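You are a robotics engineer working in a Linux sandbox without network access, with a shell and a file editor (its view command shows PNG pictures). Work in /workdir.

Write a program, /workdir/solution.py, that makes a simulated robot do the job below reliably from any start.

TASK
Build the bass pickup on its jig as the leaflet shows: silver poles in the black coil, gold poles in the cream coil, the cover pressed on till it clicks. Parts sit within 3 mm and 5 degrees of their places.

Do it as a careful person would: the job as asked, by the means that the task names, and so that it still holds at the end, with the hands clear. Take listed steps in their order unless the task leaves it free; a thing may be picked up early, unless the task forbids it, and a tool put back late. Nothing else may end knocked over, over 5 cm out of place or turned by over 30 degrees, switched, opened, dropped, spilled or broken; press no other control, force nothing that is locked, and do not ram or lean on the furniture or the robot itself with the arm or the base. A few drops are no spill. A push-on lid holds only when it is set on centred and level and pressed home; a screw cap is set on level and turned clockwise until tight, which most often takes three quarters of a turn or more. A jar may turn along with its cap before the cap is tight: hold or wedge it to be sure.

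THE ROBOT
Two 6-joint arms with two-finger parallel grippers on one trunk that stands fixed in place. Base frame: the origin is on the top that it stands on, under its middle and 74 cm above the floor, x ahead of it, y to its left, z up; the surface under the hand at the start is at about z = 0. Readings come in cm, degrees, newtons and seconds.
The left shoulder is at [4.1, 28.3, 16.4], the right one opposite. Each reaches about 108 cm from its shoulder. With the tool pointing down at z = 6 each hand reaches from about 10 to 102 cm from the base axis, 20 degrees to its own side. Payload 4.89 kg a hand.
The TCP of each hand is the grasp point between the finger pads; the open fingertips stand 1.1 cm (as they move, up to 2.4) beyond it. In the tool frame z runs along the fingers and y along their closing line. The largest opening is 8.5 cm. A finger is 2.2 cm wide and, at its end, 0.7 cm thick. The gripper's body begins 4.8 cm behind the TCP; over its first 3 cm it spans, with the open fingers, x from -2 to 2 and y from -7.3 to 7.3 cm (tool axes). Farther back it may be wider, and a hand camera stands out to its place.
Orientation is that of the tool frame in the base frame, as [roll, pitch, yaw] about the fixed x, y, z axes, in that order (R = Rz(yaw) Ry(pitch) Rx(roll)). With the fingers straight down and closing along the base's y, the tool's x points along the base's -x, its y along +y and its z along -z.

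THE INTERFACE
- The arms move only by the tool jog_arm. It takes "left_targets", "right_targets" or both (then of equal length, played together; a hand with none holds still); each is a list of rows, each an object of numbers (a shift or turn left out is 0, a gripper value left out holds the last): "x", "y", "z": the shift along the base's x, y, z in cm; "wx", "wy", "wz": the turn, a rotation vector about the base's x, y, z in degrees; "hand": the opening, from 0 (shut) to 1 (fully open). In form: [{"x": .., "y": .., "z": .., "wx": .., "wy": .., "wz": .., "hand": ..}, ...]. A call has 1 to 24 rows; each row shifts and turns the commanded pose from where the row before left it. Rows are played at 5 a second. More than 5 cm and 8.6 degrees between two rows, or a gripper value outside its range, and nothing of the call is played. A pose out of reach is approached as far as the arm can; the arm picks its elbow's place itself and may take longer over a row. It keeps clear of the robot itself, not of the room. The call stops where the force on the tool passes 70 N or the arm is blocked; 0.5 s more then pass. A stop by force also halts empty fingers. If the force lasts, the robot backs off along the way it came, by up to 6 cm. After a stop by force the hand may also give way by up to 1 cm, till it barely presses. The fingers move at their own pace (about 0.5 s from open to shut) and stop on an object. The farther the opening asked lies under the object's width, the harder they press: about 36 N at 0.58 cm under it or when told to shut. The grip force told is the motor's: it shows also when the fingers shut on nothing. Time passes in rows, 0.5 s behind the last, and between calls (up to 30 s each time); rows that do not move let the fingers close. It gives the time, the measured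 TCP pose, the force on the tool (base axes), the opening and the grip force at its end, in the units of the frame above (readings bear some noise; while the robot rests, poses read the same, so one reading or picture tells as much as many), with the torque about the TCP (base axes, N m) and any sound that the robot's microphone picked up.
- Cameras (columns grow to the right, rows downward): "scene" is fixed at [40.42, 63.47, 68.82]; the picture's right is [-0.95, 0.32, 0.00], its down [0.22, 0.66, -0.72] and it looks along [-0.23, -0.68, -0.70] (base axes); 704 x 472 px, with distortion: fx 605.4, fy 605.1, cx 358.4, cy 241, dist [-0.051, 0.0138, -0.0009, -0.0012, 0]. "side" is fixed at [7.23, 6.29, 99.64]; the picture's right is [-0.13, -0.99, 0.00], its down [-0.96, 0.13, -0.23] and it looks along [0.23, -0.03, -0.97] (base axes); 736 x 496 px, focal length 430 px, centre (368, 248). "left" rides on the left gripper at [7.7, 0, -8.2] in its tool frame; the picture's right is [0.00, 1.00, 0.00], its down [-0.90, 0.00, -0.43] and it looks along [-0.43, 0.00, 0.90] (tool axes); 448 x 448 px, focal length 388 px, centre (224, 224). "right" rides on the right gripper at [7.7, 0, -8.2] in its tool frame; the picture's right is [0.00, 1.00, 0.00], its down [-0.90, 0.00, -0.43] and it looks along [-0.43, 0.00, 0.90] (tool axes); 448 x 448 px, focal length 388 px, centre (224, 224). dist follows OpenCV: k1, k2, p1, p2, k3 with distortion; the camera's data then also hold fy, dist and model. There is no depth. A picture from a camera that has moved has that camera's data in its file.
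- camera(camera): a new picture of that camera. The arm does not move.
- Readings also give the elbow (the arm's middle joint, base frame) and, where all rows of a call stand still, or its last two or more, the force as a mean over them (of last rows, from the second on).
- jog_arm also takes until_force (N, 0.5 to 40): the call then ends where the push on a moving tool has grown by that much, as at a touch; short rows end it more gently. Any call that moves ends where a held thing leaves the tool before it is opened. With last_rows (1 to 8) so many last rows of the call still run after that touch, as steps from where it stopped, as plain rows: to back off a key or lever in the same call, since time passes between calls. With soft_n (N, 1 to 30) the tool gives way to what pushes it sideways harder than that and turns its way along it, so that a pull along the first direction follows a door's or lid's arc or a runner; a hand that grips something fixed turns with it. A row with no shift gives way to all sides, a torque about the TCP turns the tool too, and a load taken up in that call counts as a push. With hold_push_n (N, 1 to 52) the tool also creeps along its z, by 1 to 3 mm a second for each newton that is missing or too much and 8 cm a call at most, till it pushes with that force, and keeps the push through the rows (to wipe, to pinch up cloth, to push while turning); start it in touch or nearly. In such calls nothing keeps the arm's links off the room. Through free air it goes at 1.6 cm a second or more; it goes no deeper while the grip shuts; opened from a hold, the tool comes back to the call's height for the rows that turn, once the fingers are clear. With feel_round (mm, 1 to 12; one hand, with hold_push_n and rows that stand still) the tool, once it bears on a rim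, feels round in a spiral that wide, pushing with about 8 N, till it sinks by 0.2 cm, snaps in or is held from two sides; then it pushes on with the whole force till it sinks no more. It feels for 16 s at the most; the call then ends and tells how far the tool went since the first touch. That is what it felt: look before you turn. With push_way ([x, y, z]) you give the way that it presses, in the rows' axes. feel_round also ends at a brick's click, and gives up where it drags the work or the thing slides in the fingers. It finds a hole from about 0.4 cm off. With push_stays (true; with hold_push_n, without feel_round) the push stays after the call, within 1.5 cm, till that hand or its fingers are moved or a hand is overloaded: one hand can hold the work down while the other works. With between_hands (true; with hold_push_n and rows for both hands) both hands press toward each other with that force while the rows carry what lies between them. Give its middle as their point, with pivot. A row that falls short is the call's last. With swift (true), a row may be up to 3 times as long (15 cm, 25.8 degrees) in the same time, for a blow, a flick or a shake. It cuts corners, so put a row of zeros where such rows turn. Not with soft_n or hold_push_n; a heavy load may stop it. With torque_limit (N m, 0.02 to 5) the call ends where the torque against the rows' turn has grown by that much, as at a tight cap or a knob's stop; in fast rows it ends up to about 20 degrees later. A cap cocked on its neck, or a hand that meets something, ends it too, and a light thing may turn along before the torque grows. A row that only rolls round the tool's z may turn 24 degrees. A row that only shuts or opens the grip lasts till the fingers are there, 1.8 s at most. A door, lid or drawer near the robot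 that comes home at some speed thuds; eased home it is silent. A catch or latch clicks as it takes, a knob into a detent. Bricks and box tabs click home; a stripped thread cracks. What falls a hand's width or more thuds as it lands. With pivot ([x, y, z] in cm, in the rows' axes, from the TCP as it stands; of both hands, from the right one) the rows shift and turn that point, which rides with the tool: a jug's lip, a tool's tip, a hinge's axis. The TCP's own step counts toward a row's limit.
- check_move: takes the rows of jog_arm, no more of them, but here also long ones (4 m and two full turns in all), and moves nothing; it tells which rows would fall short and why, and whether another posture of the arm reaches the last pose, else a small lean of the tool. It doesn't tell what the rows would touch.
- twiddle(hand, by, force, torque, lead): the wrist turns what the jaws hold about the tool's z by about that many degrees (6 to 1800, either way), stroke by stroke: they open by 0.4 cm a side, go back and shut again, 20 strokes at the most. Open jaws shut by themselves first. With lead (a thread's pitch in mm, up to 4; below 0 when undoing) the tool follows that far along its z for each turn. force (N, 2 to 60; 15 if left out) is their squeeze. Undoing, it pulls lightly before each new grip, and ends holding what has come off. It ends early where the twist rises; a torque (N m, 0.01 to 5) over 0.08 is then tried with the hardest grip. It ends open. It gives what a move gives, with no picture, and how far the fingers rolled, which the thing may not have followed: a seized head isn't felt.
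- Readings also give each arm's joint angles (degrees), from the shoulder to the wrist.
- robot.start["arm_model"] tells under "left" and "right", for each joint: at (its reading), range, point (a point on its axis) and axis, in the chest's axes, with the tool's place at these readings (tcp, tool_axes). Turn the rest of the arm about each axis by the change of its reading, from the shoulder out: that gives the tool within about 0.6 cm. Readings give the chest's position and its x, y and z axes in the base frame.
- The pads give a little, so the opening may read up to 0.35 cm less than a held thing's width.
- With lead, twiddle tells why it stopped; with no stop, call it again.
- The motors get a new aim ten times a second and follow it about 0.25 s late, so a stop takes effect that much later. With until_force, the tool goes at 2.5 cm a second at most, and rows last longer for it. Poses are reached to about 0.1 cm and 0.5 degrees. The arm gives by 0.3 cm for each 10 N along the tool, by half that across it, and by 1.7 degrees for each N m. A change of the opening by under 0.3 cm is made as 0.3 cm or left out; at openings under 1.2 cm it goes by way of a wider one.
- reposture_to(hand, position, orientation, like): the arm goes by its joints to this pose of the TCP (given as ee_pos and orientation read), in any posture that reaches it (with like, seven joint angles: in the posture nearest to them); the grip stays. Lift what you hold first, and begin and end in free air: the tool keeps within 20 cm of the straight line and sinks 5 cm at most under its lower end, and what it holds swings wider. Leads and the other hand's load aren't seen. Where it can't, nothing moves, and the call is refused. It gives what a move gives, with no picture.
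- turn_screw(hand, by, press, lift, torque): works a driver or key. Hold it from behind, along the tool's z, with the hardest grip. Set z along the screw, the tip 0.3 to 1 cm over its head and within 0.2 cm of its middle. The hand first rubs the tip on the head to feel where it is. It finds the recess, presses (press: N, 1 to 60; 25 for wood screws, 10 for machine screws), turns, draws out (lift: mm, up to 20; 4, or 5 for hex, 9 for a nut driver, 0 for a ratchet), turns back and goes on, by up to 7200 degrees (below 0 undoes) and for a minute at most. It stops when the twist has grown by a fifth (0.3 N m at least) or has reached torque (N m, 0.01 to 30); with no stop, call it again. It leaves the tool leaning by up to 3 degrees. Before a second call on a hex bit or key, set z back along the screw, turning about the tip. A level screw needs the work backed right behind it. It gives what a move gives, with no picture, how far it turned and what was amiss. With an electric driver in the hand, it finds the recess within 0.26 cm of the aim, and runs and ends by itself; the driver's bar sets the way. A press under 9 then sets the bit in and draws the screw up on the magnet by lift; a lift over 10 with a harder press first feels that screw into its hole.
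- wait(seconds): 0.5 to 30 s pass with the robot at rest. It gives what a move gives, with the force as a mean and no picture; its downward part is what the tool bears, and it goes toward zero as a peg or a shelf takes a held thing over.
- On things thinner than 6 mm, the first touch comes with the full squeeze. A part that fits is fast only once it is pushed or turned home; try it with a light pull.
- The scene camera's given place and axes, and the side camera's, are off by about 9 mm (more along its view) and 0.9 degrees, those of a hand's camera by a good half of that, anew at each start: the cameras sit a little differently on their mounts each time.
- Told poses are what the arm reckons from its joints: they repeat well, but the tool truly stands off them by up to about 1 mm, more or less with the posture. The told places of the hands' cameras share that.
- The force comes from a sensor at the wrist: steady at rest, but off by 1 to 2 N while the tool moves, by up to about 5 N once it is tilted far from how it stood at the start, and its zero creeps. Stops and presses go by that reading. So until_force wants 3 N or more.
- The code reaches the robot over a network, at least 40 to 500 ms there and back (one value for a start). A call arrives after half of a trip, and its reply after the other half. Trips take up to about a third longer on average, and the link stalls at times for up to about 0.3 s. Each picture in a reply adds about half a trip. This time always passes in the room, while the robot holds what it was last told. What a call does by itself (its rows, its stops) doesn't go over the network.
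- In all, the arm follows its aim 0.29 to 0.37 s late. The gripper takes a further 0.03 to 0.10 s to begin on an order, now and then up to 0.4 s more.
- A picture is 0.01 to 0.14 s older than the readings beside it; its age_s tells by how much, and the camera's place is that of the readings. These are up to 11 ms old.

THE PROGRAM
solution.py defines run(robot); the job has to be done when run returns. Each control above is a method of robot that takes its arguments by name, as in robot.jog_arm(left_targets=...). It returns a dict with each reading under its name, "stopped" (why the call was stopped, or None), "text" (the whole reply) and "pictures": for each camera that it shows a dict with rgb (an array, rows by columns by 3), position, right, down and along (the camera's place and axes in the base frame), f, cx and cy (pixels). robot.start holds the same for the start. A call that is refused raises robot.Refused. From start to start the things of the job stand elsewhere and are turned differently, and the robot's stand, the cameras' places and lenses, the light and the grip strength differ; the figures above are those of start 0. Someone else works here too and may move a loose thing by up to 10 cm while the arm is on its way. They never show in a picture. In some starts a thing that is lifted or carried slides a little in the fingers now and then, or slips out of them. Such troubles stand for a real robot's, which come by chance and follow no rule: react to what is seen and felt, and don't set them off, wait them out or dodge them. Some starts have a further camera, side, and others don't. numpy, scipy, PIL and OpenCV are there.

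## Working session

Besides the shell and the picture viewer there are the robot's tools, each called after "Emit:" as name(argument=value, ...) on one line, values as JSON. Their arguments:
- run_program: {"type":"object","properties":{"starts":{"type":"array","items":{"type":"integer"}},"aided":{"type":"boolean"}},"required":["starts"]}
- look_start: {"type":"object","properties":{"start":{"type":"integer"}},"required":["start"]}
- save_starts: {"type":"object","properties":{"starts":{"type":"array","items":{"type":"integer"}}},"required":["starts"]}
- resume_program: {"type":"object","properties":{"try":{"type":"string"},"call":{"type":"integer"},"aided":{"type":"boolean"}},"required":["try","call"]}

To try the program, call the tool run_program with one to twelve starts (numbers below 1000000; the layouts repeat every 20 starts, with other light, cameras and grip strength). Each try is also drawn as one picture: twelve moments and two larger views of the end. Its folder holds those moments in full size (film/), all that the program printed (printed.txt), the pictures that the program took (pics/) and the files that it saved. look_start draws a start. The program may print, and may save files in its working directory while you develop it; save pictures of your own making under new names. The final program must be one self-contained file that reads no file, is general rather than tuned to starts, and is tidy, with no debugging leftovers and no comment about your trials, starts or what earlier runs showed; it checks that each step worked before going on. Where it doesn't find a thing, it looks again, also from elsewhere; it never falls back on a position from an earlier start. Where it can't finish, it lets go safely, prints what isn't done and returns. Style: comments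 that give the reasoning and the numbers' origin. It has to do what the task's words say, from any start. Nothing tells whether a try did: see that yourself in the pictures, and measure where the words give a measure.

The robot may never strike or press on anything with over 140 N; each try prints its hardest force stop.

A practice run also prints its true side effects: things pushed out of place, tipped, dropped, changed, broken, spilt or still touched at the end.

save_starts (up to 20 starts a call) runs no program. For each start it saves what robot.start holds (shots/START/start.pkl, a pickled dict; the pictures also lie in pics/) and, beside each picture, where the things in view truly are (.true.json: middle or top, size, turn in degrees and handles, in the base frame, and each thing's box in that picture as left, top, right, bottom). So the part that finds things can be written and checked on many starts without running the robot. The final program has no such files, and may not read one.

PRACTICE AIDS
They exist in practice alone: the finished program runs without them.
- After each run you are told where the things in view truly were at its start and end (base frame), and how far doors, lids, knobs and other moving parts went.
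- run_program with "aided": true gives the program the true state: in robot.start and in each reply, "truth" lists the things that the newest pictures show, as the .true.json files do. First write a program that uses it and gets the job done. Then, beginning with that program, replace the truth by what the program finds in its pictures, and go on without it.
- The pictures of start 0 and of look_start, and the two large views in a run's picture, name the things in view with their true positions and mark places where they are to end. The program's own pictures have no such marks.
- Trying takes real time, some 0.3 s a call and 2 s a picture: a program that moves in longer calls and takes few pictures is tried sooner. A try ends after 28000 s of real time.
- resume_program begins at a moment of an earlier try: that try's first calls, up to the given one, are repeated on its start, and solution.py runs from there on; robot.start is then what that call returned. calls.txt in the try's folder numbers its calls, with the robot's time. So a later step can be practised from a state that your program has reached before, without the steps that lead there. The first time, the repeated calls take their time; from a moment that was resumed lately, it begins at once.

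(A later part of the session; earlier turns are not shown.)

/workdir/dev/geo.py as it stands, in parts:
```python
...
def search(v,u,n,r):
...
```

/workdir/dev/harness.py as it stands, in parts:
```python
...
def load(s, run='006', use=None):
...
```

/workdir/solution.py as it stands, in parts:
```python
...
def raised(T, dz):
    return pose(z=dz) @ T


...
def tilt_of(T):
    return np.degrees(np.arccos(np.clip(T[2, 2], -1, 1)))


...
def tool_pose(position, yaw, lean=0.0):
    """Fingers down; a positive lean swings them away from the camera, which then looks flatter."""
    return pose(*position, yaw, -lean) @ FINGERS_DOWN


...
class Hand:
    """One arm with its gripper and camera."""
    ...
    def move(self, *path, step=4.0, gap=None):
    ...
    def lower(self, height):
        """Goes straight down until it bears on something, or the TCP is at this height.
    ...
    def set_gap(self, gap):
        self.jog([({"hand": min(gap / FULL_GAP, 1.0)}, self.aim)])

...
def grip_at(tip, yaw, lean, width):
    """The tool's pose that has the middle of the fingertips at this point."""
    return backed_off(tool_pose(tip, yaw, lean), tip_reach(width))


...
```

View /tmp/a.png

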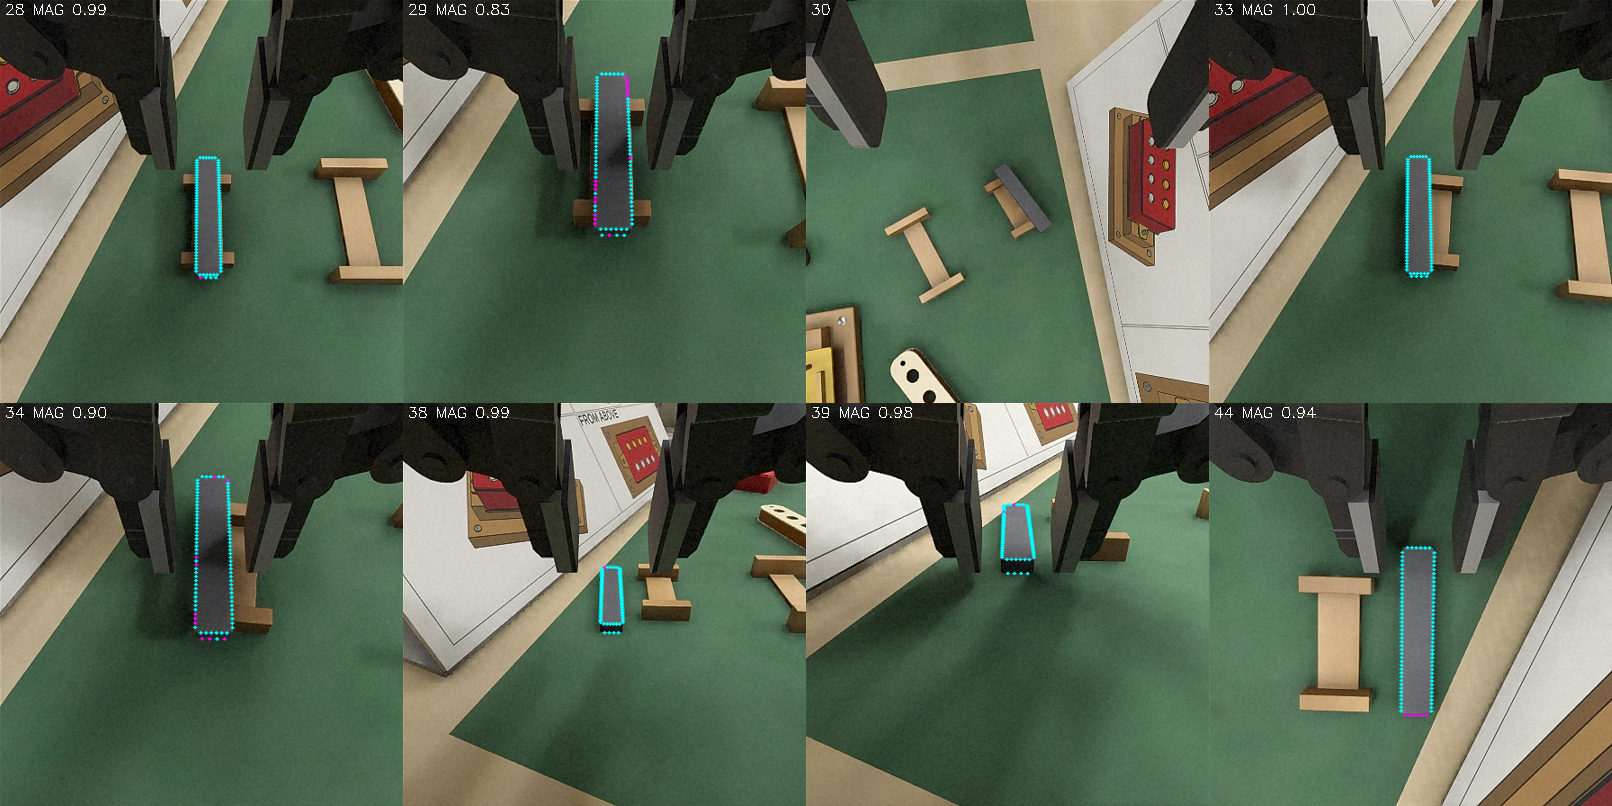

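```bash
cd /workdir; cat > dev/t26.py <<'EOF'
# closing on the magnet and the plate: rise of the hand, force, gap; and where slips happened
import glob,re,sys
for p in sorted(glob.glob('/workdir/runs/'+sys.argv[1]+'_*/moves.txt')):
    run=p.split('/')[-2]; N=[l.split() for l in open(p.replace('moves','notes'))]; M=[l for l in open(p) if l[0]=='#']
    name=None; out=[]
    for w in N:
        if w[1]=='plan': name=w[3]; side=w[2][0]
        if w[1]=='gap' and name in('magnet','plate'):
            ls=[l for l in M if l.startswith(w[0]+' ')]
            m=re.search(r'off \[(.*?)\].*gap (\S+) F \[(.*?)\]',ls[0])
            out.append('%s%s dz%s F%s g%s'%(name[0],side,m[1].split()[2],m[3].split()[2],m[2]))
            for k,l in enumerate(ls):
                if 'SLIP' in l: out.append('SLIP@%d'%k)
    print(run,' | '.join(out))
EOF
python3 dev/t26.py "01[6-9]"; grep -H SLIP runs/01[6-9]*/moves.txt | cut -c6-170
```

```text
016_start100 
016_start101 pr dz0.03 F0.2 g4.49 | ml dz0.04 F0.4 g1.2
016_start102 pl dz0.04 F-0.5 g4.48 | ml dz0.06 F1. g1.2
016_start103 pl dz-0.03 F0.4 g4.49 | ml dz0.07 F0.5 g1.2
016_start104 pl dz0.02 F0.7 g4.49 | ml dz-0.02 F0.8 g1.19
016_start105 pl dz0.01 F-0.2 g4.49 | ml dz0.03 F-0.4 g1.19
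016_start106 pl dz0.06 F-0.3 g4.48 | ml dz0.01 F0.6 g1.22
016_start107 
016_start108 pl dz0.02 F2.4 g4.49 | ml dz0.02 F1.4 g1.2
016_start109 pl dz-0.02 F1. g4.5 | ml dz-0.02 F0.6 g1.21
017_start100 pl dz0.03 F-1.5 g4.49 | ml dz-0.01 F-0.9 g1.21
017_start107 pl dz0.01 F0.5 g4.49 | ml dz-0.03 F1.1 g1.2
017_start110 pr dz0.06 F2.8 g4.48 | ml dz-0. F0.6 g1.2
017_start111 pl dz0.04 F2.6 g4.49 | ml dz-0.02 F0.6 g1.19
017_start112 pl dz0.05 F0. g4.48 | ml dz-0.01 F0.6 g1.2 | ml dz0.22 F7.1 g0.0 | ml dz0.01 F0.7 g1.2
017_start113 pl dz0.01 F-0.2 g4.49 | ml dz0.03 F0.5 g1.19
017_start114 pl dz0.05 F3.3 g4.49 | ml dz0.04 F0.8 g1.21
017_start115 pl dz0.06 F-0.2 g4.49 | ml dz0.01 F0.5 g1.19
017_start116 pl dz0.02 F-0.5 g4.53 | ml dz0. F0.5 g1.2
017_start117 pl dz0.04 F0.4 g4.48 | ml dz0.03 F0.9 g1.2
017_start118 pl dz0.04 F0.2 g4.52 | ml dz-0.04 F0.2 g1.19
017_start119 pl dz0.01 F0.4 g4.47 | ml dz-0.03 F0.8 g1.19
018_start120 pl dz0.01 F-0.1 g4.48 | SLIP@2 | pl dz0.02 F1.2 g4.48 | ml dz0.06 F0.9 g1.2
018_start121 pr dz-0.01 F0.3 g4.47 | ml dz-0.04 F0.8 g1.2
018_start122 pl dz0.05 F0.4 g4.52 | SLIP@2 | pl dz0.02 F-1.2 g4.48 | SLIP@1 | pl dz0.03 F-0.4 g4.48 | SLIP@1 | pl dz0.02 F0. g4.52 | ml dz0.02 F3.1 g1.22
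018_start123 pl dz-0.01 F-0.5 g4.5 | ml dz-0. F0.5 g1.21
018_start124 pl dz0.02 F0.5 g4.48 | ml dz-0.01 F0.2 g1.2
018_start125 pl dz0.02 F0.5 g4.48 | ml dz0.03 F0.9 g1.22
018_start126 pl dz0.01 F0.2 g4.52
018_start127 
018_start128 pl dz0.02 F0.5 g4.48 | ml dz0.04 F0.2 g1.2
018_start129 pl dz0.06 F0.2 g4.49 | ml dz0.01 F0.6 g1.2
018_start132 pl dz0.01 F0.4 g4.52 | ml dz-0.01 F0.6 g1.2 | SLIP@1 | ml dz0. F0.9 g1.2
018_start135 pl dz0.07 F4. g4.49 | SLIP@2 | pl dz0.01 F0.5 g4.49 | ml dz-0.01 F0.8 g1.21 | SLIP@2
019_start126 pl dz-0. F-0.1 g4.52 | ml dz0.27 F7.1 g0.0 | ml dz-0.04 F0. g0.0 | ml dz0.01 F1.3 g0.0 | ml dz0. F1.4 g0.0 | ml dz0. F1.8 g0.0 | ml dz0.03 F1.3 g0.0 | ml dz0. F1.4 g0.0
019_start127 pl dz-0. F0.4 g4.49 | ml dz-0.01 F0.7 g1.21
019_start135 pl dz0.01 F1.6 g4.49 | ml dz0.07 F0.8 g1.21
016_start101/moves.txt:#177 SLIP [35.18 -3.12  9.99] 0.0 stopped in row 6 (right hand): the held thing left the tool; the commanded pose is now the measured one None
016_start104/moves.txt:#34 SLIP [36.68 13.91  8.19] 0.0 stopped in row 5 (left hand): the held thing left the tool; the commanded pose is now the measured one None
016_start108/moves.txt:#34 SLIP [14.49 -0.71  7.84] 0.0 stopped in row 5 (left hand): the held thing left the tool; the commanded pose is now the measured one None
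016_start108/moves.txt:#78 SLIP [36.15 -9.61  9.96] 0.0 stopped in row 5 (right hand): the held thing left the tool; the commanded pose is now the measured one None
017_start112/moves.txt:#95 SLIP [27.36  5.62  9.95] 0.0 stopped in row 9 (right hand): the held thing left the tool; the commanded pose is now the measured one None
017_start112/moves.txt:#103 SLIP [31.76 -1.86  8.64] 0.0 stopped in row 6 (right hand): the held thing left the tool; the commanded pose is now the measured one None
017_start115/moves.txt:#56 SLIP [16.18  2.04  9.72] 0.0 stopped in row 5 (right hand): the held thing left the tool; the commanded pose is now the measured one None
017_start115/moves.txt:#77 SLIP [ 7.37 -7.56  9.91] 0.0 stopped in row 6 (right hand): the held thing left the tool; the commanded pose is now the measured one None
017_start117/moves.txt:#39 SLIP [30.95  7.93  9.34] 0.0 stopped in row 12 (left hand): the held thing left the tool; the commanded pose is now the measured one None
018_start120/moves.txt:#21 SLIP [29.7  12.07  9.08] 0.0 stopped in row 10 (left hand): the held thing left the tool; the commanded pose is now the measured one None
018_start120/moves.txt:#81 SLIP [18.59 -5.84  9.11] 0.0 stopped in row 9 (left hand): the held thing left the tool; the commanded pose is now the measured one None
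018_start122/moves.txt:#21 SLIP [20.15  6.35  8.56] 0.0 stopped in row 12 (left hand): the held thing left the tool; the commanded pose is now the measured one None
018_start122/moves.txt:#26 SLIP [18.14 10.02  8.54] 0.0 stopped in row 5 (left hand): the held thing left the tool; the commanded pose is now the measured one None
018_start122/moves.txt:#31 SLIP [19.15 11.83  9.9 ] 0.0 stopped in row 6 (left hand): the held thing left the tool; the commanded pose is now the measured one None
018_start129/moves.txt:#72 SLIP [26.37 -3.26  9.84] 0.0 stopped in row 5 (right hand): the held thing left the tool; the commanded pose is now the measured one None
018_start132/moves.txt:#29 SLIP [31.66 26.96  9.67] 0.0 stopped in row 6 (left hand): the held thing left the tool; the commanded pose is now the measured one None
018_start132/moves.txt:#88 SLIP [23.42  0.94  9.62] 0.0 stopped in row 18 (right hand): the held thing left the tool; the commanded pose is now the measured one None
018_start135/moves.txt:#21 SLIP [34.57  8.19  9.1 ] 0.0 stopped in row 5 (left hand): the held thing left the tool; the commanded pose is now the measured one None
018_start135/moves.txt:#34 SLIP [29.71  7.9   8.59] 0.0 stopped in row 10 (left hand): the held thing left the tool; the commanded pose is now the measured one None
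```

```bash
cd /workdir; cat > dev/exp_tip.py <<'EOF'

def note(*a): pass
def run(robot):
    for side, xy in (("left", (30, 28)), ("right", (30, -28))):
        hand = Hand(robot, side)
        hand.move(raised(hand.aim, 2), tool_pose([*xy, 30], 0), tool_pose([*xy, 8], 0), gap=0)
        for gap in 0, 2.4:
            hand.set_gap(gap)
            for lean in (0, 10, 20, 32, 45, -20, -32) if gap == 0 else (0, 32):
                tool = grip_at([*xy, 1.1 * abs(np.sin(np.radians(lean)))], 0, lean, gap)
                hand.move(raised(tool, 2.0), raised(tool, 0.7))
                hand.lower(tool[2, 3] - 1.2)
                print(side, gap, lean, "touch at %.2f" % (hand.tool[2, 3] - tool[2, 3]), hand.force, round(180 - tilt_of(hand.tool), 1))
                hand.move(raised(hand.aim, 2.5))
        hand.move(raised(hand.aim, 15))
EOF
cat src/*.py dev/exp_tip.py > solution.py; grep -h "truly, at the start" /dev/null; python3 - <<'EOF'
import json,glob
for s in (0,1,2,3,5):
    T={}
    for p in glob.glob(f'/workdir/shots/{s}/pics/*.true.json'):
        d=json.load(open(p)); d=d if isinstance(d,list) else d.get('things',d)
        for t in d: T[t['name'],round(t['centre'][0]),round(t['centre'][1])]=1
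    print(s,[k for k in T if abs(k[1]-30)<11 and abs(abs(k[2])-28)<10])
EOF
```

```text
0 [('base plate', 34, 19), ('bar magnet', 36, 21), ('magnet rest', 36, 21)]
1 [('base plate', 20, 26), ('gold pole piece', 21, -25), ('switch tip', 39, 36), ('knurled nut', 35, 36)]
2 [('bar magnet', 27, 21), ('silver pole piece', 32, -21)]
3 [('silver pole piece', 37, -24), ('pole rack', 28, -20)]
5 [('base plate', 35, 20), ('bar magnet', 29, 20), ('silver pole piece', 30, -24), ('bass cover', 38, -23), ('magnet rest', 29, 20)]
```

```bash
cd /workdir && ls && ls dev src && wc -l src/*.py && cat dev/exp_tip.py && cat dev/build.sh dev/final.sh
```

```text
__pycache__
dev
pics
runs
shots
solution.py
src
start0
view
dev:
build.sh
cfg.py
crop.py
crop2.py
debug.py
drops.py
ed.py
exp1.py
exp2.py
exp3.py
exp4.py
exp5.py
exp6.py
exp_tip.py
final.sh
geo.py
harness.py
jigpar.pkl
lib0.py
lying.py
m1.py
m2.py
magnet_held.pkl
mont.py
ortho.py
seat.py
show.py
slides.py
snug.py
sol.py
src_v1
src_v2
src_v3
src_v4
src_v5
stat.py
sum.py
summ.py
t1.py
t10.py
t11.py
t12.py
t13.py
t2.py
t20.py
t21.py
t22.py
t23.py
t24.py
t25.py
t26.py
t3.py
t4.py
t5.py
t6.py
t7.py
t8.py
t9.py
tr.py

src:
a_head.py
b_shapes.py
c_vision.py
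d_search.py
e_hand.py
f_bench.py
g_handling.py
h_job.py
   73 src/a_head.py
  209 src/b_shapes.py
  177 src/c_vision.py
  329 src/d_search.py
  224 src/e_hand.py
  192 src/f_bench.py
  252 src/g_handling.py
  266 src/h_job.py
 1722 total

def note(*a): pass
def run(robot):
    for side, xy in (("left", (30, 28)), ("right", (30, -28))):
        hand = Hand(robot, side)
        hand.move(raised(hand.aim, 2), tool_pose([*xy, 30], 0), tool_pose([*xy, 8], 0), gap=0)
        for gap in 0, 2.4:
            hand.set_gap(gap)
            for lean in (0, 10, 20, 32, 45, -20, -32) if gap == 0 else (0, 32):
                tool = grip_at([*xy, 1.1 * abs(np.sin(np.radians(lean)))], 0, lean, gap)
                hand.move(raised(tool, 2.0), raised(tool, 0.7))
                hand.lower(tool[2, 3] - 1.2)
                print(side, gap, lean, "touch at %.2f" % (hand.tool[2, 3] - tool[2, 3]), hand.force, round(180 - tilt_of(hand.tool), 1))
                hand.move(raised(hand.aim, 2.5))
        hand.move(raised(hand.aim, 15))
#!/bin/bash
cd /workdir; cat src/*.py "$@" > solution.py; cat src/*.py > dev/sol.py; python3 -m py_compile solution.py
#!/bin/bash
# the final file: the source without its note(...) lines
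cd /workdir; cat src/*.py | grep -v '^ *note(' > solution.py; python3 -m py_compile solution.py; grep -n "note" solution.py; awk 'length>120{print FILENAME": "FNR": "length}' solution.py; python3 -m pyflakes solution.py 2>/dev/null; wc -l solution.py
```

```bash
cd /workdir && cat src/a_head.py src/b_shapes.py
```

```text
"""Builds the bass pickup on its jig: plate, magnet, two coils, eight poles, cover.

Everything is found with the two hand cameras. Each part has a small edge model that is fitted to
the pictures: on the bench before it is gripped, in the fingers just over its seat, and once more
after it is let go. Lengths are in cm, angles in degrees, poses are 4 x 4 matrices.
"""
import collections
import functools
import itertools

import cv2
import numpy as np
from scipy import fft, ndimage, stats
from scipy.spatial.transform import Rotation

UP = np.array([0.0, 0.0, 1.0])
SIGNS = (1, -1)


# ---------------------------------------------------------------- poses

def pose(x=0.0, y=0.0, z=0.0, yaw=0.0, pitch=0.0, roll=0.0):
    T = np.eye(4)
    T[:3, :3] = Rotation.from_euler("ZYX", [yaw, pitch, roll], degrees=True).as_matrix()
    T[:3, 3] = x, y, z
    return T


def nudge(step):
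    """The pose made of a shift and a rotation vector (radians)."""
    T = np.eye(4)
    T[:3, :3] = Rotation.from_rotvec(step[3:]).as_matrix()
    T[:3, 3] = step[:3]
    return T


def step_of(T):
    return np.r_[T[:3, 3], Rotation.from_matrix(T[:3, :3]).as_rotvec()]


def inv(T):
    return np.linalg.inv(T)


def carry(T, points):
    return np.asarray(points) @ T[:3, :3].T + T[:3, 3]


def shifted(T, shift):
    return pose(*shift) @ T


def raised(T, dz):
    return pose(z=dz) @ T


def yaw_of(T):
    return np.degrees(np.arctan2(T[1, 0], T[0, 0]))


def tilt_of(T):
    return np.degrees(np.arccos(np.clip(T[2, 2], -1, 1)))


def wrap(angle, period=360.0):
    return (angle + period / 2) % period - period / 2


def apart(A, B):
    """Distance of two poses in the plane of the bench."""
    return np.linalg.norm(A[:2, 3] - B[:2, 3])


# ---------------------------------------------------------------- the things' shapes
# An edge is sampled as rows of 12 numbers: a point, the edge's direction there, and the normals
# of the two faces that meet in it. It can be seen where one of these faces looks at the camera.

def line(a, b, face1, face2, spacing=0.25):
    a, b = np.array(a, float), np.array(b, float)
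    length = np.linalg.norm(b - a)
    n = max(1, round(length / spacing))
    points = a + (np.arange(n)[:, None] + 0.5) / n * (b - a)
    return np.c_[points, np.tile(np.r_[(b - a) / length, face1, face2], (n, 1))]


def arc(centre, radius, n, start=0, end=360, face=UP, wall=True):
    """A level arc at the rim of a top or bottom face; without a wall, the rim of a hole or a mark."""
    angle = np.radians(start + (end - start) * (np.arange(n) + 0.5) / n)
    out = np.c_[np.cos(angle), np.sin(angle), np.zeros(n)]
    faces = np.tile(face, (n, 1))
    return np.c_[centre + radius * out, np.cross(UP, out), faces, out if wall else faces]


def outline(half_x, half_y, z, corner, at=(0, 0), face=UP, spacing=0.25):
    """A level rectangle with round corners, at the rim of a top or bottom face."""
    x, y = at
    edges = []
    for s in SIGNS:
        a, b = half_x - corner, half_y - corner
        edges.append(line([x - a, y + s * half_y, z], [x + a, y + s * half_y, z], face, [0, s, 0], spacing))
        edges.append(line([x + s * half_x, y - b, z], [x + s * half_x, y + b, z], face, [s, 0, 0], spacing))
    if corner > 0.5:
        for k, (sx, sy) in enumerate([(1, 1), (-1, 1), (-1, -1), (1, -1)]):
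            edges.append(arc([x + sx * a, y + sy * b, z], corner, 6, 90 * k, 90 * k + 90, face))
    return np.vstack(edges)


def box(half_x, half_y, z0, z1, at=(0, 0)):
    return np.array([[at[0] - half_x, at[1] - half_y, z0], [at[0] + half_x, at[1] + half_y, z1]])


def drum(radius, height):
    return [box(radius * x, radius * y, 0, height) for x, y in [(1, 0.44), (0.9, 0.7), (0.7, 0.9), (0.44, 1)]]


def grid(xs, ys, z):
    return np.array([[x, y, z] for x in xs for y in ys], float)


def skin(boxes, spacing):
    """Points all over the boxes' faces."""
    points = []
    for solid in boxes:
        axes = [np.linspace(low, high, int((high - low) / spacing) + 2) for low, high in solid.T]
        cloud = np.array(list(itertools.product(*axes)))
        points.append(cloud[((cloud == solid[0]) | (cloud == solid[1])).any(1)])
    return np.vstack(points)


class Shape:
    """A thing's solid boxes, edges, round posts (x, y, z0, z1, radius) and colour spots.

    Its origin is the middle of its underside and x is its long way.
    """

    def __init__(self, boxes, edges=(), posts=(), spots=None):
        self.boxes, self.edges = boxes, np.vstack([np.zeros((0, 12)), *edges])
        self.posts, self.spots = posts, spots
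        self.size = np.ptp(np.vstack(boxes), axis=0)

    def skin(self):
        return skin(self.boxes, 0.5)

    def edges_from(self, eye):
        """The edges that face the eye, with the posts' outlines, which depend on where the eye is."""
        edges = [self.edges]
        for x, y, z0, z1, radius in self.posts:
            toward = np.array([eye[0] - x, eye[1] - y, 0.0])
            distance = np.linalg.norm(toward) + 1e-9
            toward /= distance
            k = min(radius / distance, 1.0)
            for s in SIGNS:
                p = [x, y, 0] + radius * (k * toward + s * np.sqrt(1 - k * k) * np.cross(UP, toward))
                edges.append(line(p + z0 * UP, p + z1 * UP, toward, toward, 0.15))
        edges = np.vstack(edges)
        sight = eye - edges[:, :3]
        sight /= np.linalg.norm(sight, axis=1, keepdims=True)
        return edges[np.maximum((sight * edges[:, 6:9]).sum(1), (sight * edges[:, 9:]).sum(1)) > 0.15]


# Edges were measured by fitting these models to close views from all round, heights of seats by touch.
HOLES_X = (-2.85, -0.95, 0.95, 2.85)  # pole holes along a coil
ROW_Y = 1.2                           # the coils' axes beside the plate's
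JIG_TOP, JIG_PIN_TOP = 2.4, 3.35
PLATE_TOP, RAIL_TOP, PLATE_PIN_TOP = 0.15, 0.75, 1.45
POLE_WIDTH = 0.95
REST_TOP = 1.0                        # of the block that the magnet comes on
CORNERS = list(itertools.product(SIGNS, SIGNS))

JIG = Shape(
    [box(7.5, 3.8, 0, 0.9), box(6.4, 2.0, 0, 2.3)] + [box(0.2, 0.2, 0, JIG_PIN_TOP, (5.7 * s, 0)) for s in SIGNS],
    # The upper block's rim is rounded, and shows 1 mm under its top.
    [outline(7.5, 3.8, 0.88, 0.3), outline(7.5, 3.8, 0.03, 0.3, face=-UP), outline(6.39, 1.99, 2.3, 0.2)]
    + [arc([6.6 * s, 2.9 * t, 0.98], 0.34, 12, wall=False) for s, t in CORNERS],
    posts=[(5.7 * s, 0, JIG_TOP, JIG_PIN_TOP - 0.3, 0.21) for s in SIGNS],
    spots=grid((-4, -2, 0, 2, 4), (-1, 1), JIG_TOP))

PLATE = Shape(
    [box(5.05, 2.75, 0, PLATE_TOP), box(6.3, 0.75, 0, PLATE_TOP)]
    + [box(3.6, 0.17, 0, RAIL_TOP, (0, 2.08 * s)) for s in SIGNS]
    + [box(0.16, 0.16, 0, PLATE_PIN_TOP, (4.0 * s, ROW_Y * t)) for s, t in CORNERS],
    [line([-4.75, 2.75 * s, PLATE_TOP], [4.75, 2.75 * s, PLATE_TOP], UP, UP) for s in SIGNS]
    + [line([5.05 * s, 0.95 * t, PLATE_TOP], [5.05 * s, 2.45 * t, PLATE_TOP], UP, UP, 0.2) for s, t in CORNERS]
    + [line([5.2 * s, 0.78 * t, PLATE_TOP], [6.05 * s, 0.64 * t, PLATE_TOP], UP, UP, 0.2) for s, t in CORNERS]
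    + [line([6.3 * s, -0.35, PLATE_TOP], [6.3 * s, 0.35, PLATE_TOP], UP, UP, 0.15) for s in SIGNS]
    + [arc([5.7 * s, 0, PLATE_TOP], 0.23, 12, wall=False) for s in SIGNS]
    + [outline(3.6, 0.17, RAIL_TOP - 0.01, 0.05, (0, 2.08 * s), spacing=0.35) for s in SIGNS],
    posts=[(4.0 * s, ROW_Y * t, 0.3, PLATE_PIN_TOP - 0.2, 0.17) for s, t in CORNERS],
    spots=grid((-4.6, -2.7, -1, 0, 1, 2.7, 4.6), (-0.3, 0.3), PLATE_TOP))

MAGNET = Shape(
    [box(3.2, 0.6, 0, 0.6)],
    [outline(3.18, 0.58, 0.58, 0.1, spacing=0.15), outline(3.18, 0.58, 0.02, 0.1, face=-UP)],
    spots=grid(np.linspace(-2.7, 2.7, 9), (-0.2, 0.2), 0.35))  # inside it: they show its colour however it lies

COIL = Shape(
    [box(3.9, 1.13, 0, 1.3), box(4.35, 0.8, 0, 1.3), box(4.58, 0.3, 0, 1.3)],
    [outline(4.6, 1.15, 1.3, 0.92), outline(4.6, 1.15, 0, 0.92, face=-UP, spacing=0.5)]
    + [arc([x, 0, 1.3], 0.48, 16, wall=False) for x in HOLES_X]
    + [arc([4.0 * s, 0, 1.3], 0.19, 8, wall=False) for s in SIGNS],
    spots=grid((-3.6, -1.9, 0, 1.9, 3.6), (-0.65, 0.65), 1.3))

POLE = Shape(
    [box(0.42, 0.42, 0, 2.2)],
    [arc([0, 0, 2.17], 0.45, 24), arc([0, 0, 0.04], 0.46, 20, face=-UP)],
    posts=[(0, 0, 0.15, 2.05, 0.47)],
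    spots=grid((-0.18, 0, 0.18), (-0.18, 0, 0.18), 2.2))

# From close by, the two rims of a pole's chamfer show apart.
POLE_FACE = Shape(POLE.boxes, [arc([0, 0, 2.2], 0.395, 24), arc([0, 0, 0], 0.43, 20, face=-UP)])
POLE_OUTLINE = Shape(POLE.boxes, [arc([0, 0, 2.12], 0.47, 24), arc([0, 0, 0], 0.43, 20, face=-UP)])

COVER = Shape(
    [box(4.92, 2.69, 0, 2.15)],
    [outline(4.9, 2.67, 2.13, 0.36), outline(4.92, 2.69, 0, 0.36, face=-UP, spacing=0.5)]
    + [arc([x, ROW_Y * s, 2.15], 0.525, 12, wall=False) for x in HOLES_X for s in SIGNS],
    spots=grid((-4, -1.9, 0, 1.9, 4), (-2.1, 0, 2.1), 2.15))

# Things that only have to be kept clear of: the poles' rack and the wooden rests.
RACK = Shape(
    [box(6.7, 3.6, 0, 1.3)],
    [outline(6.7, 3.6, 1.28, 0.2)]
    + [arc([x, 2.1 * s, 1.3], 0.51, 12, wall=False) for x in (-5.1, -1.7, 1.7, 5.1) for s in SIGNS])

PLATE_REST = Shape(
    [box(0.3, 1.8, 0, 1.4, (3.0 * s, 0)) for s in SIGNS] + [box(3.0, 0.8, 0, 0.3)],
    [outline(0.3, 1.8, 1.35, 0.05, (3.0 * s, 0), spacing=0.2) for s in SIGNS])

MAGNET_REST = Shape([box(2.5, 1.3, 0, REST_TOP)])

# The camera mast at the robot's origin: its round foot, a block, the bracket over that, and the column.
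MAST = Shape(drum(5.0, 4.2) + [box(3.5, 3.5, 0, 8.4), box(9.3, 2.7, 8.4, 10.7, (-2, 0)), box(9.0, 2.5, 10, 60, (-7, 0))])
ARM_BASE = Shape(drum(7.5, 22))


def tip_reach(gap):
    """How far the fingertips stand beyond the TCP: they swing on 5.7 cm links.

    Fitted to touches on the bench; gives the stated 1.1 cm when open and 2.4 cm when shut.
    """
    return np.sqrt(5.71 ** 2 - (gap / 2 - 0.55) ** 2) - 3.25


def finger_boxes(gap):
    """Pads, finger backs and links in the tool frame, as the hand camera shows them."""
    g, tip = gap / 2, tip_reach(gap)
    sections = [(1.15, 0.0, 0.8, 0.0, 4.0), (1.15, 0.0, 1.5, 1.0, 4.0), (2.0, -0.3, 3.3, 3.3, 9.0)]
    return [box(half_x, (outer - inner) / 2, tip - back, tip - front, (0, s * (g + (outer + inner) / 2)))
            for half_x, inner, outer, front, back in sections for s in SIGNS]


def corners_of(solid):
    return np.array(list(itertools.product(*solid.T)))


def hidden(points, eye, solids):
    """Which points a box hides from the eye. `solids` lists (pose, boxes)."""
    result = np.zeros(len(points), bool)
    for T, boxes in solids:
        back = inv(T)
        start = carry(back, points)
        ray = carry(back, eye) - start + 1e-9
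        for low, high in boxes:
            # Shrunk a little, so that a box doesn't hide its own edges.
            t0, t1 = (low + 0.06 - start) / ray, (high - 0.06 - start) / ray
            enter, leave = np.minimum(t0, t1).max(1), np.maximum(t0, t1).min(1)
            result |= (enter < leave) & (leave > 0) & (enter < 1)
    return result


def distance_to(points, solids):
    """The least distance from any of the points to any box; below 0 inside one."""
    least = np.inf
    for T, boxes in solids:
        local = carry(inv(T), points)
        for low, high in boxes:
            out = np.maximum(low - local, local - high)
            least = min(least, (np.linalg.norm(np.maximum(out, 0), axis=1) + np.minimum(out.max(1), 0)).min())
    return least
```

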